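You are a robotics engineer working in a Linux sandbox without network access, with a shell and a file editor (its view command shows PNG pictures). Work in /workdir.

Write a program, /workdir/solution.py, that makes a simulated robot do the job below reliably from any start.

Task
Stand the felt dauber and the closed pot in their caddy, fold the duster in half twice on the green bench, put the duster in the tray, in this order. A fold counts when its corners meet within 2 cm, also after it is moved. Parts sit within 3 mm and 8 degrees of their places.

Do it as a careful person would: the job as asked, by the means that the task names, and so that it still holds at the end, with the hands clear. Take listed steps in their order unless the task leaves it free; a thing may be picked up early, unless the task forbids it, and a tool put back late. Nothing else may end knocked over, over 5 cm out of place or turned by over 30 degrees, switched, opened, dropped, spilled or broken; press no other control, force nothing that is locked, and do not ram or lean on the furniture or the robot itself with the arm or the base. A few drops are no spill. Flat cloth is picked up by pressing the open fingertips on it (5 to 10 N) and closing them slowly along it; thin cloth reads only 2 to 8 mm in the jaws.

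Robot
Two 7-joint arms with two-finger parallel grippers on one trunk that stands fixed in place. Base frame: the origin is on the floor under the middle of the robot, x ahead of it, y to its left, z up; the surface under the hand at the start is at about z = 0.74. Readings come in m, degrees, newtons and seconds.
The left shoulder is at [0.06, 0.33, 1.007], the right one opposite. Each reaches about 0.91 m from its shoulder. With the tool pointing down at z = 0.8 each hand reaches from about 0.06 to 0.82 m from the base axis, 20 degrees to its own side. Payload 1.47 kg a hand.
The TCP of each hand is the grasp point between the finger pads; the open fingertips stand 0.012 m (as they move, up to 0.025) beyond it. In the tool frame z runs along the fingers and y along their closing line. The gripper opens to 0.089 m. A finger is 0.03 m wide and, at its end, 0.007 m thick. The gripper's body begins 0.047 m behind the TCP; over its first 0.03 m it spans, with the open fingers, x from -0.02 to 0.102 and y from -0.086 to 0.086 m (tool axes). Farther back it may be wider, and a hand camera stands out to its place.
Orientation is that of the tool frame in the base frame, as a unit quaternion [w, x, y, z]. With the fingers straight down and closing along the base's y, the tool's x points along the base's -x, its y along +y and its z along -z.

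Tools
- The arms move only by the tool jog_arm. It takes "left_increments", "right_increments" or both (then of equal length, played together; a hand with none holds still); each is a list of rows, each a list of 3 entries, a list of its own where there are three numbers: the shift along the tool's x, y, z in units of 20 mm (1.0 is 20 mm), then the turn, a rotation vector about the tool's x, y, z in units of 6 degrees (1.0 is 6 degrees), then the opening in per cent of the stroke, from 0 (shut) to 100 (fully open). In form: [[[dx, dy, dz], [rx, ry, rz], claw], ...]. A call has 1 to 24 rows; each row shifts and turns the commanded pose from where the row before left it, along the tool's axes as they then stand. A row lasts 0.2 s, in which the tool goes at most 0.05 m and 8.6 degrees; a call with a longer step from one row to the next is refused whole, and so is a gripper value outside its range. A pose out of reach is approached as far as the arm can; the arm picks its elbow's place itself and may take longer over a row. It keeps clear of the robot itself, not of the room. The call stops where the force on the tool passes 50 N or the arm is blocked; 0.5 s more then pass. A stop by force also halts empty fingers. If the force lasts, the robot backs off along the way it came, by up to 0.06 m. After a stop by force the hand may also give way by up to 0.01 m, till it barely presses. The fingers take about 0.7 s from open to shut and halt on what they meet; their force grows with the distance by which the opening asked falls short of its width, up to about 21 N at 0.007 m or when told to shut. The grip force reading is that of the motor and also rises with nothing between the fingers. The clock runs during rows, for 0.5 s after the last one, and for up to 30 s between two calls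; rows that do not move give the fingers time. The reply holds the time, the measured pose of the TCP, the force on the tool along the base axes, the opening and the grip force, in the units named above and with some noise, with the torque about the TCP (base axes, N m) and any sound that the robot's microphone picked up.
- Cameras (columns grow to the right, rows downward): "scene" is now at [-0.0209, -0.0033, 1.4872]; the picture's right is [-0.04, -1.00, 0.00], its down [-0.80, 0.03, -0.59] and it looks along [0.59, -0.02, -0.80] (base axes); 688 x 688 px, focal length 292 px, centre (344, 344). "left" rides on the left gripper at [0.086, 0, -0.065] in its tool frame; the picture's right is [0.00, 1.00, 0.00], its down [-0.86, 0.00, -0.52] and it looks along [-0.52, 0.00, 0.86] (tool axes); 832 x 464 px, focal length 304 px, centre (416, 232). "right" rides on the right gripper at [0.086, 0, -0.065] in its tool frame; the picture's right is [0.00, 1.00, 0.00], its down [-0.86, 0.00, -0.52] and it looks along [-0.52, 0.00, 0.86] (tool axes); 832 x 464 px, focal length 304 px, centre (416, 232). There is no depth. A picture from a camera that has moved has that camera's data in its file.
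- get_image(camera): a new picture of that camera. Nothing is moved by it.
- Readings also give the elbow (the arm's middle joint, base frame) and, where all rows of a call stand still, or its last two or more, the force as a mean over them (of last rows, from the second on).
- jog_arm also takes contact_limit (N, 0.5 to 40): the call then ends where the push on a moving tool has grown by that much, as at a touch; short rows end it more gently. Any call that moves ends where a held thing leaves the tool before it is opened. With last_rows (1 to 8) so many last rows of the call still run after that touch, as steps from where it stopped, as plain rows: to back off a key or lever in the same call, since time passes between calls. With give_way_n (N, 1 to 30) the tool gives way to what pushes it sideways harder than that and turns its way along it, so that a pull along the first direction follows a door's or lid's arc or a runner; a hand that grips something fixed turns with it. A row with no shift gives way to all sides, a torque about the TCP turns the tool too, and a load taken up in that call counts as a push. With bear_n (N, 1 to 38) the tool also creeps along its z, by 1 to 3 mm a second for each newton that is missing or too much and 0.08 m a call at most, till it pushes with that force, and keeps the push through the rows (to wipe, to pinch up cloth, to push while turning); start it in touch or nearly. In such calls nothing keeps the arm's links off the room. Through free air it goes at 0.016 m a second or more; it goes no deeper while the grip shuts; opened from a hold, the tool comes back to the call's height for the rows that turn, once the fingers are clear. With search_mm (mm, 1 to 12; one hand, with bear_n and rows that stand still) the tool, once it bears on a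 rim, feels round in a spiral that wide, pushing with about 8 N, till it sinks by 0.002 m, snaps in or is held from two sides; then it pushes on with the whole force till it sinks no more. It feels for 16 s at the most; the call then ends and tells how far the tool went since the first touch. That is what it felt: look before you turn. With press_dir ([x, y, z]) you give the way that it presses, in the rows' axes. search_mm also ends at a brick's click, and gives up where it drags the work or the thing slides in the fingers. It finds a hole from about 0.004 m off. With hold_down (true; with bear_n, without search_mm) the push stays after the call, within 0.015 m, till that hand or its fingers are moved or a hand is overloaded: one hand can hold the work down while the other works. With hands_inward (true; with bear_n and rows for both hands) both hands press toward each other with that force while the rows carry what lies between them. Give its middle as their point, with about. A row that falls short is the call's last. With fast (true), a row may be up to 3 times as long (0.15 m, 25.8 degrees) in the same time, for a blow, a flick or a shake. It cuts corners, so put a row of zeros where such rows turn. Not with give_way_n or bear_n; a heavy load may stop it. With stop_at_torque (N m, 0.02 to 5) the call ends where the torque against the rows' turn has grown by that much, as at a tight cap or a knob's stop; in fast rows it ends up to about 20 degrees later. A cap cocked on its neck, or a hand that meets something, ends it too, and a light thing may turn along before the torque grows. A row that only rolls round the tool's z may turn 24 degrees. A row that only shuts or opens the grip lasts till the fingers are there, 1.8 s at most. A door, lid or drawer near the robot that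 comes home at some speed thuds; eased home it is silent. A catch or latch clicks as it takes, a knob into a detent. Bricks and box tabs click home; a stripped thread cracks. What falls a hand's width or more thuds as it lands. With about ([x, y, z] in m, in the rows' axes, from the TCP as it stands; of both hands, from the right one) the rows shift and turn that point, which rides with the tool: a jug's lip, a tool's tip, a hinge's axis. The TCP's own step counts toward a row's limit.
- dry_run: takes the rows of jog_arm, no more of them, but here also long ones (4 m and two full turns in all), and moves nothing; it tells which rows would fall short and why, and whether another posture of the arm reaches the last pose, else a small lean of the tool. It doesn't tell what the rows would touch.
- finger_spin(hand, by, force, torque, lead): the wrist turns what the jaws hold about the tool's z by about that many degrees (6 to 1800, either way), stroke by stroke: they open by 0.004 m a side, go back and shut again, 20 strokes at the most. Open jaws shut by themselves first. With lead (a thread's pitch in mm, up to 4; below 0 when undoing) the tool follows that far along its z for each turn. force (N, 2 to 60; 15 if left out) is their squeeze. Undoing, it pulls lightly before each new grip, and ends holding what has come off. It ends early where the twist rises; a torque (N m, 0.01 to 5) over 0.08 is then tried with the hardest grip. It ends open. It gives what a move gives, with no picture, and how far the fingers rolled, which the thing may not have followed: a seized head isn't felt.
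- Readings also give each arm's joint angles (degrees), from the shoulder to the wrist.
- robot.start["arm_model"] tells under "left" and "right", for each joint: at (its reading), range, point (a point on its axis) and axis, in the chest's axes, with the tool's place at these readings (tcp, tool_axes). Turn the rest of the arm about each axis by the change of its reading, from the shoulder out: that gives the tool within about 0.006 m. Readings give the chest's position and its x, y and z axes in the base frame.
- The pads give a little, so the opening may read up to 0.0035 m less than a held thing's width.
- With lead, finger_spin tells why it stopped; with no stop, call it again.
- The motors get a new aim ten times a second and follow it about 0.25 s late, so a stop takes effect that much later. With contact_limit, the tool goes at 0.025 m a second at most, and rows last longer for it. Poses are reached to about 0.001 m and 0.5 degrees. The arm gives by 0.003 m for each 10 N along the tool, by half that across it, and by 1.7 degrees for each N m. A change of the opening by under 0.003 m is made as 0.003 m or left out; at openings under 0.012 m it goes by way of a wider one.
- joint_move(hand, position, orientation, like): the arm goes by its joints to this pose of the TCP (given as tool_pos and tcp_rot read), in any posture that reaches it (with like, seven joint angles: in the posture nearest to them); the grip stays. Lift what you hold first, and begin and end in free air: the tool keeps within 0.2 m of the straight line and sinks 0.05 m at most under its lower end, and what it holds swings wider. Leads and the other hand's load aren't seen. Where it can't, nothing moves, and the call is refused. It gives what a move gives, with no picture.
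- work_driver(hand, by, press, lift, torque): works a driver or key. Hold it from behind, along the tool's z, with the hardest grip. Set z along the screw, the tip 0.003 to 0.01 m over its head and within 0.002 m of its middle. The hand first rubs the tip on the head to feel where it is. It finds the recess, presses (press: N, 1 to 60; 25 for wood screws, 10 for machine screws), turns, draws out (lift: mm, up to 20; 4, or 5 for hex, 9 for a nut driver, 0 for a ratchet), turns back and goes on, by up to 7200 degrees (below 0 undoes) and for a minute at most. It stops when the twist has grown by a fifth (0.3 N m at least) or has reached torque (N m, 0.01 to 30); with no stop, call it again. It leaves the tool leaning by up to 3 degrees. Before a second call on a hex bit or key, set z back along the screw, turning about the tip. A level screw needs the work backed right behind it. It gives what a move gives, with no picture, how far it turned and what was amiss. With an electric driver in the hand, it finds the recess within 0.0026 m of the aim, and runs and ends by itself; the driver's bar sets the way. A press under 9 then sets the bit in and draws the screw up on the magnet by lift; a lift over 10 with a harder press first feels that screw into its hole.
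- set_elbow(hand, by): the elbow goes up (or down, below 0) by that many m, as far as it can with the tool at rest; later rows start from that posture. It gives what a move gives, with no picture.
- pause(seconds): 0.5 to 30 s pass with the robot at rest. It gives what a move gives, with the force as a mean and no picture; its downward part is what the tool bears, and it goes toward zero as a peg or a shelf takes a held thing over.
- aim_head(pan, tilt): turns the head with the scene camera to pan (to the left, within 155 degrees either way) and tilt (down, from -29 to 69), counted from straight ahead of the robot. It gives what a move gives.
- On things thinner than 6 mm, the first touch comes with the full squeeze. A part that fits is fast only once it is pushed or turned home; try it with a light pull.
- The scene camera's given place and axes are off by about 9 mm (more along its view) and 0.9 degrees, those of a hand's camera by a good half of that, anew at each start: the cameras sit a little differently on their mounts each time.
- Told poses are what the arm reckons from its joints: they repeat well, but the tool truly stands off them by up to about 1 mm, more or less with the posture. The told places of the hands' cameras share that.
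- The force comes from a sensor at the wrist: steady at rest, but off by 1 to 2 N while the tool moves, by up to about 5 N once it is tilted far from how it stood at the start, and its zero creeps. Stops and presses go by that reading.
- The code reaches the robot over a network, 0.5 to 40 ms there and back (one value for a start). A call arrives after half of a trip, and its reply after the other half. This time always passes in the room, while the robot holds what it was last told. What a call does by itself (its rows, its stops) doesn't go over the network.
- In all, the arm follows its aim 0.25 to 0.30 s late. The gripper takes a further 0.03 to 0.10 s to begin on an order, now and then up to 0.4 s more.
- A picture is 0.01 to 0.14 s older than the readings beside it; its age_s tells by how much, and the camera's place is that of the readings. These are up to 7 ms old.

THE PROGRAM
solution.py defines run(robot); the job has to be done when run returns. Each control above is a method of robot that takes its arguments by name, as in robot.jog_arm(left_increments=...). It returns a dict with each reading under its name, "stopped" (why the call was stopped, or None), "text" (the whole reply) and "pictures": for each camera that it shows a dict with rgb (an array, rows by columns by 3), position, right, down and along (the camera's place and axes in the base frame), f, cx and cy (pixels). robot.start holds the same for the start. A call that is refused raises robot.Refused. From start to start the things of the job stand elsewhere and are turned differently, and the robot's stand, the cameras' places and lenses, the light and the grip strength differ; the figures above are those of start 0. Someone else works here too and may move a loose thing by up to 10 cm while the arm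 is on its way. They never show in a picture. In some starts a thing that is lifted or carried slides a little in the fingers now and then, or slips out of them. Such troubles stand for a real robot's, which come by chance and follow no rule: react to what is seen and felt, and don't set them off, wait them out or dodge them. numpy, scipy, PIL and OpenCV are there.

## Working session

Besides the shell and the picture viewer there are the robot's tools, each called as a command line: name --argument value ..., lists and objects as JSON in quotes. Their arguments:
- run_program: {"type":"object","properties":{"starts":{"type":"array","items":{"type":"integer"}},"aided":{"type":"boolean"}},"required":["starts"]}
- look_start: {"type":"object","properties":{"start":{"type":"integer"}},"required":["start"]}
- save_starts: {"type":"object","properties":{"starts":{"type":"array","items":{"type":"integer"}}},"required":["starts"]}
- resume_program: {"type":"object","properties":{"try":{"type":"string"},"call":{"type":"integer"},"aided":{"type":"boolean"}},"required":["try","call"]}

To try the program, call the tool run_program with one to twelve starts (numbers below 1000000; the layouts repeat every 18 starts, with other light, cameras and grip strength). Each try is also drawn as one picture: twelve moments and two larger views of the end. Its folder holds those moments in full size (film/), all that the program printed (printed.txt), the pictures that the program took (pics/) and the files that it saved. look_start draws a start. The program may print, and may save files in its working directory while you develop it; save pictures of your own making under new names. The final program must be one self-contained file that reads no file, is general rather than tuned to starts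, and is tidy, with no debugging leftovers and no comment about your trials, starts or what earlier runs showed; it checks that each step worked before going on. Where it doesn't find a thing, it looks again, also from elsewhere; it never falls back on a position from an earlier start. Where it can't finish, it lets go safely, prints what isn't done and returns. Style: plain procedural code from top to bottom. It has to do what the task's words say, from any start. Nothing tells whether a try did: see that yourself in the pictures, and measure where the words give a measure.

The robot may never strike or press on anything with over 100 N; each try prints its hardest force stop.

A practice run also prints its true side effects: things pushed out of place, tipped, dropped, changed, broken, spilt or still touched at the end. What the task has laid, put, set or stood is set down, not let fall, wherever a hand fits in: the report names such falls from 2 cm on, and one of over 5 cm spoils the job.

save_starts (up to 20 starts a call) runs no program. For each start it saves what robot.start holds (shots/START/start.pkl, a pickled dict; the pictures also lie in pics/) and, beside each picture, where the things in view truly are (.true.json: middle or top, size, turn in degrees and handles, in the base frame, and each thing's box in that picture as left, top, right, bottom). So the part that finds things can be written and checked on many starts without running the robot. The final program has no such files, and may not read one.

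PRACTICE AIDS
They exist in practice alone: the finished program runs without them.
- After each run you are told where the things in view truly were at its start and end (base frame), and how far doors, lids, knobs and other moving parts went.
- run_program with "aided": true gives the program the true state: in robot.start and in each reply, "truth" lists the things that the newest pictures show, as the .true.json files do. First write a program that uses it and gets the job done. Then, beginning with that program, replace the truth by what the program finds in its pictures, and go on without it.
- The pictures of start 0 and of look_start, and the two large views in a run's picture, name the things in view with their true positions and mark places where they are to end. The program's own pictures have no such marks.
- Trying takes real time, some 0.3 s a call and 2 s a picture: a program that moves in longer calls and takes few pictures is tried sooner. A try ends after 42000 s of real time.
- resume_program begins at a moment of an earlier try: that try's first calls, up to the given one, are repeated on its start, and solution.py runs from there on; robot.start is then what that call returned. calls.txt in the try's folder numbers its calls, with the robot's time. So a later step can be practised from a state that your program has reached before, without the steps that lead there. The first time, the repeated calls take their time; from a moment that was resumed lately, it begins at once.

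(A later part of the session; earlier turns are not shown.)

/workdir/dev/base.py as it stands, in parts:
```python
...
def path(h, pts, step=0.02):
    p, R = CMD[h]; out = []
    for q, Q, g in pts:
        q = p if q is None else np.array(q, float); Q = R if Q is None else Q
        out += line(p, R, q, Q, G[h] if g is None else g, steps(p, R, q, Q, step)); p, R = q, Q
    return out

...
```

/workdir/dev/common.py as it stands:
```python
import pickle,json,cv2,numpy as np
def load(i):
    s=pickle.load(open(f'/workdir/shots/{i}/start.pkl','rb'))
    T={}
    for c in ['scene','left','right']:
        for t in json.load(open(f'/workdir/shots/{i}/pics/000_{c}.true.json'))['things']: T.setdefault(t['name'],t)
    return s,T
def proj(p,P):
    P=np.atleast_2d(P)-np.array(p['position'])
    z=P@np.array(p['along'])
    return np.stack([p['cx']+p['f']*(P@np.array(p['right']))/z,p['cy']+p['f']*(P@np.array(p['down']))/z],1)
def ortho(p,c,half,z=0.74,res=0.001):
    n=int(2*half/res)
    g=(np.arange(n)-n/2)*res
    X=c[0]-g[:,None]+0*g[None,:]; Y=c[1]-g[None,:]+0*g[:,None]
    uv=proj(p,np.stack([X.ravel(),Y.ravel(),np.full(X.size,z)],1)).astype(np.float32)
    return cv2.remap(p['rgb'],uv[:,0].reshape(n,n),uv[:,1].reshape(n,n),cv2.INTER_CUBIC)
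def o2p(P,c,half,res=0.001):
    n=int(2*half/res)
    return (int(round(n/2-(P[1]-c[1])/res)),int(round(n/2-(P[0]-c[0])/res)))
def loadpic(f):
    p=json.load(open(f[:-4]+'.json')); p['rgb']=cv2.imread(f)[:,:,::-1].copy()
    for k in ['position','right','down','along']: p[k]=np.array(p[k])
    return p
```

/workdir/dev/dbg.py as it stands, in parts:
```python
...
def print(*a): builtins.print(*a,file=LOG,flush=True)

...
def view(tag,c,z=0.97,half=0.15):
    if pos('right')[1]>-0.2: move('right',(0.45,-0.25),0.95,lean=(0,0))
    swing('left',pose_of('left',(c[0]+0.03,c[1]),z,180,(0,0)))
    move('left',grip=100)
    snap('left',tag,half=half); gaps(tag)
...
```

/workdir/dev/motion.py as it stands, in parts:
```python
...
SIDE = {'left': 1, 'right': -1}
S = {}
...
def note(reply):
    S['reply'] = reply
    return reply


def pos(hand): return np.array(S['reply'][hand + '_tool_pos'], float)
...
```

```bash
cd /workdir; cat > dev/sight.py <<'EOF'


# ---------------------------------------------------------------- seeing

FOCAL, CENTRE = 303.6, np.array([415.5, 231.5])
CAMERA_AT = np.array([0.086, 0, -0.0645])
CAMERA_AXES = Rot.from_euler('y', -31.13, degrees=True).as_matrix() @ np.array([[0., -1, 0], [1, 0, 0], [0, 0, 1]])
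# Edges of an open finger in the tool frame (mm): from, to, samples, side that is brighter.
FINGER_EDGES = [((16.25, -51.25, 9), (16.25, -51.25, -3), 8, -1), ((8.4, -58.1, -8), (8.4, -58.1, -23), 12, -1),
                ((15.57, -51, 10.29), (15.57, -48, 10.29), 5, 1), ((11, -44.4, 10.75), (-8, -44.4, 10.75), 10, 1),
                ((-14.28, -44.4, 5), (-14.28, -44.4, -21), 16, 1)]
# Colours as log(red / green), log(blue / green), log(green), less those of the green bench; and their spread.
CLAY = (0.60, -0.21, -0.15), (0.13, 0.13, 0.45)
WAX = (0.30, -0.38, 0.40), (0.10, 0.15, 0.35)
PALE = (0.24, -0.09, 0.45), (0.08, 0.10, 0.35)
WALNUT = (0.37, -0.03, -0.40), (0.10, 0.10, 0.35)
BEECH = (0.37, -0.19, 0.30), (0.09, 0.10, 0.40)
YELLOW = (0.34, -0.70, 0.15), (0.14, 0.30, 0.60)
GREEN = (0, 0, 0), (0.08, 0.10, 0.80)


def turned(profile):
    """Points on a turned part with this profile (height, radius in mm)."""
    a = np.linspace(0, 2 * np.pi, 48, endpoint=False)
    return np.vstack([np.c_[r * np.cos(a), r * np.sin(a), 0 * a + h] for h, r in profile]) / 1000


def block(length, breadth, height):
    """Points along the edges of a block that stands on the origin."""
    t = np.linspace(-0.46, 0.46, 20)
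    edges = [np.c_[t, 0 * t + s] for s in (-0.5, 0.5)] + [np.c_[0 * t + s, t] for s in (-0.5, 0.5)]
    return np.vstack([np.c_[edge * [length, breadth], 0 * t + h] for edge in edges for h in (0, height)])


DAUBER = turned([(0, 10.5), (2, 12), (12.5, 12), (48, 10), (51, 8.5), (54, 5)])
# For each thing: its shape, its colour, its size across and the turn after which it looks the same.
THINGS = {'dauber': (DAUBER, PALE, 0.024, 0),
          'lying dauber': (DAUBER[:, [2, 1, 0]] + [-0.027, 0, 0.011], PALE, 0.024, 360),
          'pot': (turned([(0, 23.5), (1, 24.5), (37, 24.5), (38, 23.7)]), CLAY, 0.049, 0),
          'lid': (turned([(0, 28), (12, 28), (15, 24), (30, 9)]), CLAY, 0.056, 0),
          'caddy': (block(0.135, 0.068, 0.016), WALNUT, 0.07, 180),
          'tray': (block(0.2, 0.2, 0.03), BEECH, 0.19, 90)}


def sample(image, uv):
    uv = np.asarray(uv, np.float32)
    flat = uv.reshape(-1, uv.shape[-2], 2)
    return cv2.remap(image, flat, None, cv2.INTER_LINEAR, borderMode=cv2.BORDER_REPLICATE).reshape(uv.shape[:-1] + image.shape[2:])


def project(view, points):
    q = (points - view['at']) @ view['axes']
    return q[..., :2] / np.maximum(q[..., 2:], 1e-3) * FOCAL + CENTRE


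def step_along(image, uv, normals, reach):
    """Where the image rises most steeply along each normal, and by how much."""
    s = np.arange(-reach, reach + 0.01, 0.25)
    line = uv[:, None] + normals[:, None] * s[:, None]
    rise = sample(image, line + 0.75 * normals[:, None]) - sample(image, line - 0.75 * normals[:, None])
    i, k = np.arange(len(uv)), np.clip(rise.argmax(1), 1, len(s) - 2)
    a, b, c = rise[i, k - 1], rise[i, k], rise[i, k + 1]
    return uv + normals * (s[k] + np.clip((a - c) / np.minimum(a - 2 * b + c, -1e-9) / 8, -0.25, 0.25))[:, None], b


def mounted(mount):
    return {'at': CAMERA_AT + mount[:3], 'axes': Rot.from_rotvec(mount[3:]).as_matrix() @ CAMERA_AXES}


def find_mount(rgb):
    """How a hand camera truly sits on its gripper, from where it sees the open fingers."""
    lines = [(np.linspace(a, b, n) * [1, s, 1] / 1000, s * side) for s in (1, -1) for a, b, n, side in FINGER_EDGES]
    points = np.vstack([line for line, _ in lines])
    ahead = np.vstack([line + side * (line[1] - line[0]) / 4 for line, side in lines])

    def edges(mount):
        uv = project(mounted(mount), points)
        along = project(mounted(mount), ahead) - uv
        return uv, along[:, ::-1] * [1, -1] / np.linalg.norm(along, axis=1, keepdims=True)

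    grey = cv2.GaussianBlur(rgb.astype(np.float32).mean(2), (0, 0), 0.8)
    soft = np.log(cv2.GaussianBlur(grey, (0, 0), 1.2) + 10)
    shifts = np.stack(np.meshgrid(*[np.arange(-0.016, 0.0161, 0.001)] * 3), -1).reshape(-1, 3)
    normals, scores = edges(np.zeros(6))[1], []
    for part in np.array_split(shifts, 4):
        uv = project(mounted(np.zeros(6)), points - part[:, None])
        scores.extend(np.clip(sample(soft, uv + 2.5 * normals) - sample(soft, uv - 2.5 * normals), -0.3, 0.3).mean(1))
    mount = np.r_[shifts[np.argmax(scores)], 0, 0, 0]
    for reach in (5, 3, 2):
        uv, normals = edges(mount)
        seen, rise = step_along(grey, uv, normals, reach)
        miss = lambda m: np.r_[np.clip(rise / 8, 0, 1) * ((project(mounted(m), points) - seen) * normals).sum(1), 49 * m[3:]]
        mount = least_squares(miss, mount, loss='cauchy', f_scale=0.4, x_scale=[0.001] * 3 + [0.003] * 3).x
    return mount


def colours(rgb):
    log = np.log(cv2.GaussianBlur(rgb.astype(np.float32), (0, 0), 1.0) + 4)
    return np.dstack([log[..., 0] - log[..., 1], log[..., 2] - log[..., 1], log[..., 1]])


def like(colour, kind):
    return np.exp(-0.5 * (((colour - np.float32(kind[0])) / np.float32(kind[1])) ** 2).sum(-1))


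def bench_colour(rgb):
    """The commonest colour among the least red ones."""
    pixels = colours(rgb)[::4, ::4].reshape(-1, 3)
    colour = np.median(pixels[pixels[:, 0] < np.percentile(pixels[:, 0], 10)], 0)
    for _ in range(3):
        colour = np.median(pixels[like(pixels - colour, GREEN) > 0.5], 0)
    return colour


def view_of(hand, picture):
    tool = np.array([picture['right'], picture['down'], picture['along']]).T @ CAMERA_AXES.T
    camera = mounted(S[hand + ' mount'])
    return {'at': pos(hand) + tool @ camera['at'], 'axes': tool @ camera['axes'],
            'colour': colours(picture['rgb']) - S[hand + ' green']}


def chart(view, image, centre, half, z, cell):
    """An image of the view, redrawn as a map of the plane at height z; and the places of the map's cells."""
    steps = np.arange(-half, half, cell)
    grid = np.stack(np.meshgrid(centre[0] + steps, centre[1] + steps, [z], indexing='ij'), -1)[:, :, 0]
    return cv2.remap(image, project(view, grid).astype(np.float32), None, cv2.INTER_LINEAR), grid


def placed(points, place):
    """A place is [x, y, z of the foot, turn]."""
    c, s = heading(place[3])
    return points @ np.array([[c, s, 0], [-s, c, 0], [0, 0, 1]]) + place[:3]


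def outline(view, name, place):
    """The points of a thing that lie on its outline in the view, their pixels and their outward normals."""
    uv = project(view, placed(THINGS[name][0], place))
    hull = cv2.convexHull(uv.astype(np.float32))[:, 0].astype(float)
    normals = (np.roll(hull, -1, 0) - hull)[:, ::-1] * [1, -1]
    normals /= np.linalg.norm(normals, axis=1, keepdims=True) + 1e-9
    beyond = uv @ normals.T - (hull * normals).sum(1)
    on = beyond.max(1) > -0.25
    return THINGS[name][0][on], uv[on], normals[beyond[on].argmax(1)]


def pixels_per_mm(view, place):
    return FOCAL / 1000 / max((place[:3] - view['at']) @ view['axes'][:, 2], 0.03)


def match(view, name, place):
    """How well the view shows that thing at that place, from below 0 to about 1."""
    _, uv, normals = outline(view, name, place)
    gap = 1.5 + 1.5 * pixels_per_mm(view, place)
    inside, outside = (like(sample(view['colour'], uv + s * gap * normals), THINGS[name][1]) ** 0.25 for s in (-1, 1))
    seen = (np.abs(uv - CENTRE) < CENTRE).all(1)
    score = np.mean(seen * (inside - outside))
    if name in ('pot', 'lid'):
        top = placed(turned([(33 if name == 'pot' else 18, 11)]), place)
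        colour = sample(view['colour'], project(view, top))
        wax = np.mean(like(colour, WAX) > like(colour, CLAY))
        score *= np.clip(3 * wax if name == 'pot' else 1 - 3 * wax, 0.2, 1)
    return score


def fit(view, name, place):
    """Moves the place till the thing's outline lies on the edges of the picture."""
    free = [0, 1, 3] if THINGS[name][3] else [0, 1]
    place, scale = np.array(place, float), pixels_per_mm(view, np.array(place))
    cool = -view['colour'][..., 0]
    for reach in (3 + 7 * scale, 2 + 3 * scale, 2.5):
        points, uv, normals = outline(view, name, place)
        seen, rise = step_along(cool, uv, normals, reach)
        weight = np.clip(rise / 0.06, 0, 1) * (np.abs(uv - CENTRE) < CENTRE - 3).all(1)

        def miss(x):
            trial = place.copy()
            trial[free] += x[:-1]
            return np.r_[weight * (((project(view, placed(points, trial)) - seen) * normals).sum(1) + x[-1]), 2 * x[-1], 0.01 * x[:-1]]

        place[free] += least_squares(miss, np.zeros(len(free) + 1), loss='soft_l1', f_scale=0.5, x_scale=[0.001, 0.001, 1, 1][:len(free) + 1]).x[:-1]
    return place


def find(view, name, centre, half, foot=BENCH):
    """The place of a thing within half metres of centre, or None."""
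    points, colour, size, period = THINGS[name]
    likeness = like(view['colour'], colour) ** 0.5
    if name == 'pot':
        likeness = np.maximum(likeness, like(view['colour'], WAX) ** 0.5)
    likeness, grid = chart(view, likeness, centre, half + size, foot + points[:, 2].max() / 2, 0.002)
    blob = cv2.GaussianBlur(likeness, (0, 0), size / 0.006) - 0.7 * cv2.GaussianBlur(likeness, (0, 0), size / 0.0025)
    peaks = np.argwhere((blob == cv2.dilate(blob, np.ones((9, 9)))) & (blob > 0.03) & (np.abs(grid[..., :2] - centre[:2]) < half).all(-1))
    best = (0.35, None)
    for i, j in sorted(peaks, key=lambda p: -blob[tuple(p)])[:5]:
        shifts = np.arange(-2, 3) * size / 12 if period else [0]
        trials = [np.r_[grid[i, j, :2] + [dx, dy], foot, turn] for turn in range(0, max(period, 1), 15) for dx in shifts for dy in shifts]
        place = fit(view, name, fit(view, name, max(trials, key=lambda t: match(view, name, t))))
        best = max(best, (match(view, name, place), place), key=lambda b: b[0])
    S['score'] = best[0]
    return best[1]


def find_bench(view):
    """The green bench's near edge (x) and left edge (y)."""
    green, grid = chart(view, (like(view['colour'], GREEN) > 0.2).astype(np.uint8), (0.5, 0), 0.7, BENCH, 0.002)
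    green = cv2.morphologyEx(green, cv2.MORPH_OPEN, np.ones((5, 5), np.uint8))
    _, labels, stats, _ = cv2.connectedComponentsWithStats(green)
    bench = labels == 1 + stats[1:, cv2.CC_STAT_AREA].argmax()
    near = np.where(bench, grid[..., 0], 9).min(0)
    left = np.where(bench, grid[..., 1], -9).max(1)
    return np.percentile(near[near < 9], 30), np.percentile(left[left > -9], 70)
EOF
cat > dev/off.py <<'EOF'
import sys; sys.path.insert(0,'/workdir/dev')
from common import *
import time
exec(open('/workdir/dev/motion.py').read())
BENCH=0.74
def heading(a): return np.array([np.cos(np.radians(a)),np.sin(np.radians(a))])
exec(open('/workdir/dev/sight.py').read())
NAMES={'dauber':'felt dauber','pot':'turned pot','lid':'turned lid','caddy':'caddy','tray':'tray'}
def start_views(i):
    s,T=load(i); note(s); V={}
    for h in SIDE:
        S[h+' mount']=find_mount(s['pictures'][h]['rgb']); S[h+' green']=bench_colour(s['pictures'][h]['rgb']); V[h]=view_of(h,s['pictures'][h]); V[h]['rgb']=s['pictures'][h]['rgb']
    return V,T
EOF
cat > dev/t1.py <<'EOF'
from off import *
for i in range(18):
    t0=time.time(); V,T=start_views(i); b=T['green bench']['top']; x0=b[0]-.34; y1=b[1]+.64
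    out='%2d'%i
    for h in SIDE:
        e=np.array(find_bench(V[h]))-[x0,y1]; out+=' | b %3d %3d'%tuple(e*1000)
        for n,tn in NAMES.items():
            p=find(V[h],n,np.array([x0+0.25,y1-0.4]),0.3); t=T[tn]; c=np.array(t.get('centre') or t['top'])
            out+=' %s '%n[0]+('  -  ' if p is None else '%.2f/%.0f'%(S['score'],np.linalg.norm(p[:2]-c[:2])*1000))
            if p is not None and THINGS[n][3]: out+='(%.0f)'%((p[3]-t['yaw']+45)%90-45)
    print(out,'%.0fs'%(time.time()-t0))
EOF
cd dev; python3 t1.py
```

```text
 0 | b  -9   8 d 0.55/2 p 0.64/2 l 0.87/1 c 0.63/2(-1) t   -   | b  -7   8 d 0.70/1 p 0.71/2 l 0.90/2 c 0.74/1(-0) t 0.47/1(0) 2s
 1 | b  76   8 d   -   p   -   l   -   c 0.57/1(-0) t 0.44/3(-0) | b  74  -1 d 0.68/1 p   -   l   -   c 0.66/0(-0) t 0.35/2(-1) 2s
 2 | b  30   8 d   -   p 0.66/1 l 0.44/1 c 0.68/0(0) t 0.46/2(-0) | b  74  -6 d   -   p 0.71/1 l   -   c 0.74/0(0) t   -   2s
 3 | b  74   8 d   -   p   -   l 0.79/2 c 0.62/2(-0) t 0.41/2(-0) | b  50   4 d 0.67/1 p   -   l 0.85/1 c 0.73/1(-0) t   -   2s
 4 | b  -9   8 d 0.53/3 p 0.64/1 l 0.77/2 c 0.61/3(-1) t   -   | b  -9 -17 d 0.73/2 p 0.73/4 l 0.89/2 c 0.71/3(0) t   -   2s
 5 | b  -7   8 d 0.58/1 p 0.63/2 l   -   c 0.61/1(-0) t 0.48/2(0) | b  -9  28 d 0.64/8 p 0.73/9 l 0.83/6 c 0.73/6(-0) t   -   2s
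 6 | b  -9   8 d 0.61/1 p 0.56/1 l   -   c 0.63/1(-0) t 0.44/2(0) | b  -7  10 d 0.69/1 p 0.73/2 l 0.82/0 c 0.73/2(0) t   -   2s
 7 | b 122   8 d   -   p   -   l   -   c 0.44/2(0) t 0.37/2(-0) | b 142   0 d   -   p   -   l 0.54/1 c   -   t   -   2s
 8 | b  -7   8 d 0.60/2 p 0.68/3 l 0.47/3 c 0.62/2(-0) t 0.38/3(0) | b  -7   4 d 0.65/1 p 0.75/2 l 0.90/1 c 0.74/1(-0) t 0.42/4(-0) 2s
 9 | b  -9   8 d 0.57/2 p 0.66/1 l 0.90/1 c 0.69/2(-0) t 0.45/1(-0) | b  -7   8 d 0.66/1 p 0.70/1 l 0.89/1 c 0.71/1(0) t   -   2s
10 | b  -9   8 d 0.43/2 p 0.65/1 l 0.80/1 c 0.63/2(-0) t 0.46/2(0) | b  -7   6 d 0.68/0 p 0.72/2 l 0.80/1 c 0.74/1(-0) t   -   2s
11 | b 154   8 d 0.59/1 p   -   l   -   c   -   t   -   | b  78   0 d 0.55/2 p   -   l   -   c 0.68/1(-0) t   -   2s
12 | b  44  10 d 0.49/3 p 0.65/1 l 0.65/1 c 0.63/2(-0) t 0.62/3(0) | b 232 -55 d   -   p   -   l   -   c   -   t   -   2s
13 | b  60   6 d 0.46/3 p 0.65/3 l 0.37/3 c 0.64/3(-1) t   -   | b  46   4 d 0.60/1 p 0.72/1 l 0.55/1 c 0.72/0(-0) t   -   2s
14 | b 124   8 d   -   p   -   l   -   c 0.59/1(0) t 0.41/1(0) | b  94   6 d   -   p 0.67/1 l   -   c 0.71/1(0) t   -   2s
15 | b  22   8 d   -   p 0.75/1 l 0.66/1 c 0.64/2(-0) t 0.42/2(0) | b  -3   6 d 0.69/1 p 0.74/2 l 0.81/1 c 0.74/0(-0) t   -   2s
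16 | b   2   6 d 0.36/4 p 0.62/5 l 0.83/3 c 0.63/4(1) t 0.43/3(0) | b   8   4 d 0.70/1 p 0.85/1 l 0.88/1 c 0.75/0(0) t 0.36/2(0) 2s
17 | b  -9   8 d 0.57/2 p 0.65/2 l 0.74/1 c 0.67/1(0) t 0.41/3(-0) | b  -9   8 d 0.70/1 p 0.74/2 l 0.81/2 c 0.73/2(0) t   -   2s
```

```bash
cd /workdir/dev; cat > t2.py <<'EOF'
from off import *
VV=[start_views(i) for i in (1,3,7,12,13,14)]
for size,h in [(0.2,0.03),(0.205,0.03),(0.21,0.02),(0.21,0.025),(0.21,0.03),(0.215,0.025)]:
    THINGS['tray']=(block(size,size,h),)+THINGS['tray'][1:]
    sc=[];er=[]
    for V,T in VV:
        for hh in V:
            t=T['tray']; p=fit(V[hh],'tray',np.r_[t['top'][:2],0.74,t['yaw']]); sc.append(match(V[hh],'tray',p)); er.append(p[:2]-t['top'][:2])
            _,uv,n=outline(V[hh],'tray',p); e,w=step_along(-V[hh]['colour'][...,0],uv,n,3); er[-1]=np.r_[er[-1]*1000,np.median(((e-uv)*n).sum(1)[w>0.06])]
    print(size,h,np.mean(sc).round(2),np.median(er,0).round(2))
print([(i,int(load(i)[1]['caddy']['yaw'])) for i in range(18)])
EOF
python3 t2.py
```

```text
0.2 0.03 0.33 [-1.22 -0.99  3.  ]
0.205 0.03 0.7 [-0.72 -0.98  1.85]
0.21 0.02 0.43 [ 3.54 -1.12  2.97]
0.21 0.025 0.75 [ 1.86 -0.3   1.61]
0.21 0.03 0.77 [-0.09 -0.88  0.13]
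0.215 0.025 0.77 [ 2.41 -0.14 -0.  ]
[(0, -86), (1, -96), (2, -75), (3, -90), (4, -90), (5, -82), (6, -113), (7, 94), (8, -90), (9, -90), (10, -92), (11, -95), (12, -90), (13, -96), (14, -100), (15, -92), (16, -100), (17, -93)]
```

```bash
cd /workdir; ls; ls dev; cat dev/mk.sh; cat dev/motion.py
```

```text
dev
pics
runs
shots
solution.py
start0
base.py
base_old.py
cal1.py
cal2.py
cal3.py
cal4.py
cal5.py
col1.py
common.py
dbg.py
dust0.png
dust1.png
e1.py
e10.py
e11.py
e12.py
e13.py
e14.py
e15.py
e16.py
e17.py
e18.py
e19.py
e2.py
e20.py
e21.py
e3.py
e4.py
e5.py
e6.py
e7.py
e8.py
e9.py
geo1.py
geo2.py
mk.sh
model.py
mont.py
motion.py
off.py
scenes0.png
scenes1.png
sight.py
t1.py
t2.py
v.jpg
v.png
#!/bin/sh
cd /workdir; cat dev/motion.py dev/model.py dev/dbg.py dev/$1.py > solution.py
import numpy as np, cv2, time, pickle
from scipy.spatial.transform import Rotation as Rot
from scipy.optimize import least_squares

SIDE = {'left': 1, 'right': -1}
S = {}
AIM = {}


def note(reply):
    S['reply'] = reply
    return reply


def pos(hand): return np.array(S['reply'][hand + '_tool_pos'], float)
def width(hand): return S['reply'][hand + '_grip_width']
def force(hand): return np.array(S['reply'][hand + '_force'], float)


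def rot(hand):
    w, x, y, z = S['reply'][hand + '_tcp_rot']
    return Rot.from_quat([x, y, z, w]).as_matrix()


def frame(pose):
    """Tool axes of a pose [x, y, z, yaw, lean x, lean y, opening]; the fingertips lean that way."""
    lean = Rot.from_rotvec(np.radians([pose[5], -pose[4], 0]))
    return (lean * Rot.from_euler('z', pose[3], degrees=True)).as_matrix() @ np.diag([-1., 1, -1])


def measured(hand):
    R, old = rot(hand), AIM[hand]
    tip = R[:, 2]
    lean = np.degrees(np.arccos(np.clip(-tip[2], -1, 1))) * tip[:2] / max(np.hypot(*tip[:2]), 1e-9)
    Z = Rot.from_rotvec(np.radians([-lean[1], lean[0], 0])).as_matrix() @ R
    yaw = np.degrees(np.arctan2(-Z[1, 0], -Z[0, 0]))
    return np.r_[pos(hand), old[3] + (yaw - old[3] + 180) % 360 - 180, lean, old[6]]


def forward(hand, joints):
    """Elbow, TCP and tool axes at these joint angles."""
    model = S['model'][hand]
    turns = Rot.from_rotvec(np.array(model['axis']) * np.radians(np.array(joints) - model['at'])[:, None]).as_matrix()
    R, t = np.eye(3), np.array(S['chest'], float)
    for k, (turn, point) in enumerate(zip(turns, np.array(model['point']))):
        if k == 3:
            elbow = R @ point + t
        t = t + R @ (point - turn @ point)
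        R = R @ turn
    return elbow, R @ model['tcp'] + t, R @ np.array(model['tool_axes']).T


def posture(hand, pose, out=30):
    """Joint angles that reach the pose with the elbow swung outward, or None."""
    side, R = SIDE[hand], frame(pose)
    shoulder = np.array(S['chest']) + S['model'][hand]['point'][0]
    ray = pose[:3] - 0.247 * R[:, 2] - shoulder
    bearing = np.degrees(np.arctan2(ray[1], ray[0]))
    ray = ray / np.linalg.norm(ray)
    outward = side * np.cross([0, 0, 1], ray)
    outward /= np.linalg.norm(outward)
    up = side * np.cross(ray, outward)
    normal = outward * np.cos(np.radians(out)) - up * np.sin(np.radians(out))

    def error(joints):
        elbow, tcp, axes = forward(hand, joints)
        return np.r_[tcp - pose[:3], 0.3 * Rot.from_matrix(R.T @ axes).as_rotvec(), 0.05 * (elbow - shoulder) @ normal]

    limits = np.array(S['model'][hand]['range']) + [6, -6]
    limits[1, 0] = 0
    guess = [-side * bearing - 70, 30, 70, 105, -25, 85, side * (pose[3] - bearing) - 165]
    fit = least_squares(error, np.clip(guess, limits[:, 0] + 1, limits[:, 1] - 1), bounds=limits.T, x_scale=50, max_nfev=40)
    return fit.x if np.linalg.norm(fit.fun[:6]) < 0.001 else None


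def pose_of(hand, xy=None, z=None, yaw=None, lean=None, grip=None, base=None):
    pose = np.array(AIM[hand] if base is None else base, float)
    for value, place in ((xy, slice(0, 2)), (z, 2), (yaw, 3), (lean, slice(4, 6)), (grip, 6)):
        if value is not None:
            pose[place] = value
    return pose


def swing(hand, pose, out=30):
    joints = posture(hand, pose, out)
    if joints is None:
        print('NO POSTURE', hand, pose.round(3)); return False
    x, y, z, w = Rot.from_matrix(frame(pose)).as_quat()
    try:
        note(S['robot'].joint_move(hand=hand, position=pose[:3].tolist(), orientation=[w, x, y, z], like=joints.tolist()))
    except S['robot'].Refused as e:
        print('REFUSED', hand, pose.round(3), e); return False
    AIM[hand] = np.r_[pose[:6], AIM[hand][6]]
    return True


def play(paths, **options):
    """Runs equally long lists of poses. True if they were run to the end."""
    for first in range(0, len(next(iter(paths.values()))), 24):
        rows = {}
        for hand, poses in paths.items():
            rows[hand + '_increments'] = []
            for pose in poses[first:first + 24]:
                R = frame(AIM[hand])
                turn = np.degrees(Rot.from_matrix(R.T @ frame(pose)).as_rotvec())
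                rows[hand + '_increments'].append([(R.T @ (pose[:3] - AIM[hand][:3]) / 0.02).tolist(), (turn / 6).tolist(), float(np.clip(pose[6], 0, 100))])
                AIM[hand] = pose
        reply = note(S['robot'].jog_arm(**rows, **options))
        short = 'out of reach' in reply['text']
        if short: print('SHORT', [l[-110:] for l in reply['text'].split('\n') if 'out of reach' in l])
        if reply['stopped'] and 'contact_limit' not in options: print('STOP', reply['stopped'][:150])
        if reply['stopped'] or short or 'bear_n' in options:
            for hand in paths:
                AIM[hand] = measured(hand)
        if reply['stopped'] or short:
            return False
    return True


def travel(ways, step=0.035, rest=0, **options):
    """Takes one or both hands in step through their lists of poses."""
    paths = {hand: [AIM[hand]] for hand in ways}
    for goals in zip(*ways.values()):
        moves = [goal - paths[hand][-1] for hand, goal in zip(ways, goals)]
        count = max(max(np.linalg.norm(d[:3]) / step, (abs(d[3]) + np.hypot(d[4], d[5])) / 8, 1) for d in moves)
        for hand, goal in zip(ways, goals):
            paths[hand] += list(np.linspace(paths[hand][-1], goal, int(np.ceil(count - 1e-6)) + 1)[1:])
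    return play({hand: path[1:] + [path[-1]] * rest for hand, path in paths.items()}, **options)


def move(hand, xy=None, z=None, yaw=None, lean=None, grip=None, **options):
    return travel({hand: [pose_of(hand, xy, z, yaw, lean, grip)]}, **options)


def begin(robot):
    S.update(robot=robot, model=robot.start.get('arm_model') or pickle.loads(MODEL), chest=robot.start['chest position'])
    note(robot.start)
    for hand, side in SIDE.items():
        j = robot.start[hand + '_joint angles']
        p = pos(hand) - [0.06, side * 0.33, 0]
        shut = S['reply'][hand + '_grip_force'] > 5
        AIM[hand] = np.array([0, 0, 0, np.degrees(np.arctan2(p[1], p[0])) + side * (j[6] + 170), 0, 0, 0 if shut else min(100, width(hand) / 0.000888)])
        AIM[hand] = measured(hand)
```

```bash
cd /workdir; cat dev/sight.py
```

```text
# ---------------------------------------------------------------- seeing

FOCAL, CENTRE = 303.6, np.array([415.5, 231.5])
CAMERA_AT = np.array([0.086, 0, -0.0645])
CAMERA_AXES = Rot.from_euler('y', -31.13, degrees=True).as_matrix() @ np.array([[0., -1, 0], [1, 0, 0], [0, 0, 1]])
# Edges of an open finger in the tool frame (mm): from, to, samples, side that is brighter.
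FINGER_EDGES = [((16.25, -51.25, 9), (16.25, -51.25, -3), 8, -1), ((8.4, -58.1, -8), (8.4, -58.1, -23), 12, -1),
                ((15.57, -51, 10.29), (15.57, -48, 10.29), 5, 1), ((11, -44.4, 10.75), (-8, -44.4, 10.75), 10, 1),
                ((-14.28, -44.4, 5), (-14.28, -44.4, -21), 16, 1)]
# Colours as log(red / green), log(blue / green), log(green), less those of the green bench; and their spread.
CLAY = (0.60, -0.21, -0.15), (0.13, 0.13, 0.45)
WAX = (0.30, -0.38, 0.40), (0.10, 0.15, 0.35)
PALE = (0.24, -0.09, 0.45), (0.08, 0.10, 0.35)
WALNUT = (0.37, -0.03, -0.40), (0.10, 0.10, 0.35)
BEECH = (0.37, -0.19, 0.30), (0.09, 0.10, 0.40)
YELLOW = (0.34, -0.70, 0.15), (0.14, 0.30, 0.60)
GREEN = (0, 0, 0), (0.08, 0.10, 0.80)


def turned(profile):
    """Points on a turned part with this profile (height, radius in mm)."""
    a = np.linspace(0, 2 * np.pi, 48, endpoint=False)
    return np.vstack([np.c_[r * np.cos(a), r * np.sin(a), 0 * a + h] for h, r in profile]) / 1000


def block(length, breadth, height):
    """Points along the edges of a block that stands on the origin."""
    t = np.linspace(-0.46, 0.46, 20)
    edges = [np.c_[t, 0 * t + s] for s in (-0.5, 0.5)] + [np.c_[0 * t + s, t] for s in (-0.5, 0.5)]
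    return np.vstack([np.c_[edge * [length, breadth], 0 * t + h] for edge in edges for h in (0, height)])


DAUBER = turned([(0, 10.5), (2, 12), (12.5, 12), (48, 10), (51, 8.5), (54, 5)])
# For each thing: its shape, its colour, its size across and the turn after which it looks the same.
THINGS = {'dauber': (DAUBER, PALE, 0.024, 0),
          'lying dauber': (DAUBER[:, [2, 1, 0]] + [-0.027, 0, 0.011], PALE, 0.024, 360),
          'pot': (turned([(0, 23.5), (1, 24.5), (37, 24.5), (38, 23.7)]), CLAY, 0.049, 0),
          'lid': (turned([(0, 28), (12, 28), (15, 24), (30, 9)]), CLAY, 0.056, 0),
          'caddy': (block(0.135, 0.068, 0.016), WALNUT, 0.07, 180),
          'tray': (block(0.2, 0.2, 0.03), BEECH, 0.19, 90)}


def sample(image, uv):
    uv = np.asarray(uv, np.float32)
    flat = uv.reshape(-1, uv.shape[-2], 2)
    return cv2.remap(image, flat, None, cv2.INTER_LINEAR, borderMode=cv2.BORDER_REPLICATE).reshape(uv.shape[:-1] + image.shape[2:])


def project(view, points):
    q = (points - view['at']) @ view['axes']
    return q[..., :2] / np.maximum(q[..., 2:], 1e-3) * FOCAL + CENTRE


def step_along(image, uv, normals, reach):
    """Where the image rises most steeply along each normal, and by how much."""
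    s = np.arange(-reach, reach + 0.01, 0.25)
    line = uv[:, None] + normals[:, None] * s[:, None]
    rise = sample(image, line + 0.75 * normals[:, None]) - sample(image, line - 0.75 * normals[:, None])
    i, k = np.arange(len(uv)), np.clip(rise.argmax(1), 1, len(s) - 2)
    a, b, c = rise[i, k - 1], rise[i, k], rise[i, k + 1]
    return uv + normals * (s[k] + np.clip((a - c) / np.minimum(a - 2 * b + c, -1e-9) / 8, -0.25, 0.25))[:, None], b


def mounted(mount):
    return {'at': CAMERA_AT + mount[:3], 'axes': Rot.from_rotvec(mount[3:]).as_matrix() @ CAMERA_AXES}


def find_mount(rgb):
    """How a hand camera truly sits on its gripper, from where it sees the open fingers."""
    lines = [(np.linspace(a, b, n) * [1, s, 1] / 1000, s * side) for s in (1, -1) for a, b, n, side in FINGER_EDGES]
    points = np.vstack([line for line, _ in lines])
    ahead = np.vstack([line + side * (line[1] - line[0]) / 4 for line, side in lines])

    def edges(mount):
        uv = project(mounted(mount), points)
        along = project(mounted(mount), ahead) - uv
        return uv, along[:, ::-1] * [1, -1] / np.linalg.norm(along, axis=1, keepdims=True)

    grey = cv2.GaussianBlur(rgb.astype(np.float32).mean(2), (0, 0), 0.8)
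    soft = np.log(cv2.GaussianBlur(grey, (0, 0), 1.2) + 10)
    shifts = np.stack(np.meshgrid(*[np.arange(-0.016, 0.0161, 0.001)] * 3), -1).reshape(-1, 3)
    normals, scores = edges(np.zeros(6))[1], []
    for part in np.array_split(shifts, 4):
        uv = project(mounted(np.zeros(6)), points - part[:, None])
        scores.extend(np.clip(sample(soft, uv + 2.5 * normals) - sample(soft, uv - 2.5 * normals), -0.3, 0.3).mean(1))
    mount = np.r_[shifts[np.argmax(scores)], 0, 0, 0]
    for reach in (5, 3, 2):
        uv, normals = edges(mount)
        seen, rise = step_along(grey, uv, normals, reach)
        miss = lambda m: np.r_[np.clip(rise / 8, 0, 1) * ((project(mounted(m), points) - seen) * normals).sum(1), 49 * m[3:]]
        mount = least_squares(miss, mount, loss='cauchy', f_scale=0.4, x_scale=[0.001] * 3 + [0.003] * 3).x
    return mount


def colours(rgb):
    log = np.log(cv2.GaussianBlur(rgb.astype(np.float32), (0, 0), 1.0) + 4)
    return np.dstack([log[..., 0] - log[..., 1], log[..., 2] - log[..., 1], log[..., 1]])


def like(colour, kind):
    return np.exp(-0.5 * (((colour - np.float32(kind[0])) / np.float32(kind[1])) ** 2).sum(-1))


def bench_colour(rgb):
    """The commonest colour among the least red ones."""
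    pixels = colours(rgb)[::4, ::4].reshape(-1, 3)
    colour = np.median(pixels[pixels[:, 0] < np.percentile(pixels[:, 0], 10)], 0)
    for _ in range(3):
        colour = np.median(pixels[like(pixels - colour, GREEN) > 0.5], 0)
    return colour


def view_of(hand, picture):
    tool = np.array([picture['right'], picture['down'], picture['along']]).T @ CAMERA_AXES.T
    camera = mounted(S[hand + ' mount'])
    return {'at': pos(hand) + tool @ camera['at'], 'axes': tool @ camera['axes'],
            'colour': colours(picture['rgb']) - S[hand + ' green']}


def chart(view, image, centre, half, z, cell):
    """An image of the view, redrawn as a map of the plane at height z; and the places of the map's cells."""
    steps = np.arange(-half, half, cell)
    grid = np.stack(np.meshgrid(centre[0] + steps, centre[1] + steps, [z], indexing='ij'), -1)[:, :, 0]
    return cv2.remap(image, project(view, grid).astype(np.float32), None, cv2.INTER_LINEAR), grid


def placed(points, place):
    """A place is [x, y, z of the foot, turn]."""
    c, s = heading(place[3])
    return points @ np.array([[c, s, 0], [-s, c, 0], [0, 0, 1]]) + place[:3]


def outline(view, name, place):
    """The points of a thing that lie on its outline in the view, their pixels and their outward normals."""
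    uv = project(view, placed(THINGS[name][0], place))
    hull = cv2.convexHull(uv.astype(np.float32))[:, 0].astype(float)
    normals = (np.roll(hull, -1, 0) - hull)[:, ::-1] * [1, -1]
    normals /= np.linalg.norm(normals, axis=1, keepdims=True) + 1e-9
    beyond = uv @ normals.T - (hull * normals).sum(1)
    on = beyond.max(1) > -0.25
    return THINGS[name][0][on], uv[on], normals[beyond[on].argmax(1)]


def pixels_per_mm(view, place):
    return FOCAL / 1000 / max((place[:3] - view['at']) @ view['axes'][:, 2], 0.03)


def match(view, name, place):
    """How well the view shows that thing at that place, from below 0 to about 1."""
    _, uv, normals = outline(view, name, place)
    gap = 1.5 + 1.5 * pixels_per_mm(view, place)
    inside, outside = (like(sample(view['colour'], uv + s * gap * normals), THINGS[name][1]) ** 0.25 for s in (-1, 1))
    seen = (np.abs(uv - CENTRE) < CENTRE).all(1)
    score = np.mean(seen * (inside - outside))
    if name in ('pot', 'lid'):
        top = placed(turned([(33 if name == 'pot' else 18, 11)]), place)
        colour = sample(view['colour'], project(view, top))
        wax = np.mean(like(colour, WAX) > like(colour, CLAY))
        score *= np.clip(3 * wax if name == 'pot' else 1 - 3 * wax, 0.2, 1)
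    return score


def fit(view, name, place):
    """Moves the place till the thing's outline lies on the edges of the picture."""
    free = [0, 1, 3] if THINGS[name][3] else [0, 1]
    place, scale = np.array(place, float), pixels_per_mm(view, np.array(place))
    cool = -view['colour'][..., 0]
    for reach in (3 + 7 * scale, 2 + 3 * scale, 2.5):
        points, uv, normals = outline(view, name, place)
        seen, rise = step_along(cool, uv, normals, reach)
        weight = np.clip(rise / 0.06, 0, 1) * (np.abs(uv - CENTRE) < CENTRE - 3).all(1)

        def miss(x):
            trial = place.copy()
            trial[free] += x[:-1]
            return np.r_[weight * (((project(view, placed(points, trial)) - seen) * normals).sum(1) + x[-1]), 2 * x[-1], 0.01 * x[:-1]]

        place[free] += least_squares(miss, np.zeros(len(free) + 1), loss='soft_l1', f_scale=0.5, x_scale=[0.001, 0.001, 1, 1][:len(free) + 1]).x[:-1]
    return place


def find(view, name, centre, half, foot=BENCH):
    """The place of a thing within half metres of centre, or None."""
    points, colour, size, period = THINGS[name]
    likeness = like(view['colour'], colour) ** 0.5
    if name == 'pot':
        likeness = np.maximum(likeness, like(view['colour'], WAX) ** 0.5)
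    likeness, grid = chart(view, likeness, centre, half + size, foot + points[:, 2].max() / 2, 0.002)
    blob = cv2.GaussianBlur(likeness, (0, 0), size / 0.006) - 0.7 * cv2.GaussianBlur(likeness, (0, 0), size / 0.0025)
    peaks = np.argwhere((blob == cv2.dilate(blob, np.ones((9, 9)))) & (blob > 0.03) & (np.abs(grid[..., :2] - centre[:2]) < half).all(-1))
    best = (0.35, None)
    for i, j in sorted(peaks, key=lambda p: -blob[tuple(p)])[:5]:
        shifts = np.arange(-2, 3) * size / 12 if period else [0]
        trials = [np.r_[grid[i, j, :2] + [dx, dy], foot, turn] for turn in range(0, max(period, 1), 15) for dx in shifts for dy in shifts]
        place = fit(view, name, fit(view, name, max(trials, key=lambda t: match(view, name, t))))
        best = max(best, (match(view, name, place), place), key=lambda b: b[0])
    S['score'] = best[0]
    return best[1]


def find_bench(view):
    """The green bench's near edge (x) and left edge (y)."""
    green, grid = chart(view, (like(view['colour'], GREEN) > 0.2).astype(np.uint8), (0.5, 0), 0.7, BENCH, 0.002)
    green = cv2.morphologyEx(green, cv2.MORPH_OPEN, np.ones((5, 5), np.uint8))
    _, labels, stats, _ = cv2.connectedComponentsWithStats(green)
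    bench = labels == 1 + stats[1:, cv2.CC_STAT_AREA].argmax()
    near = np.where(bench, grid[..., 0], 9).min(0)
    left = np.where(bench, grid[..., 1], -9).max(1)
    return np.percentile(near[near < 9], 30), np.percentile(left[left > -9], 70)
```

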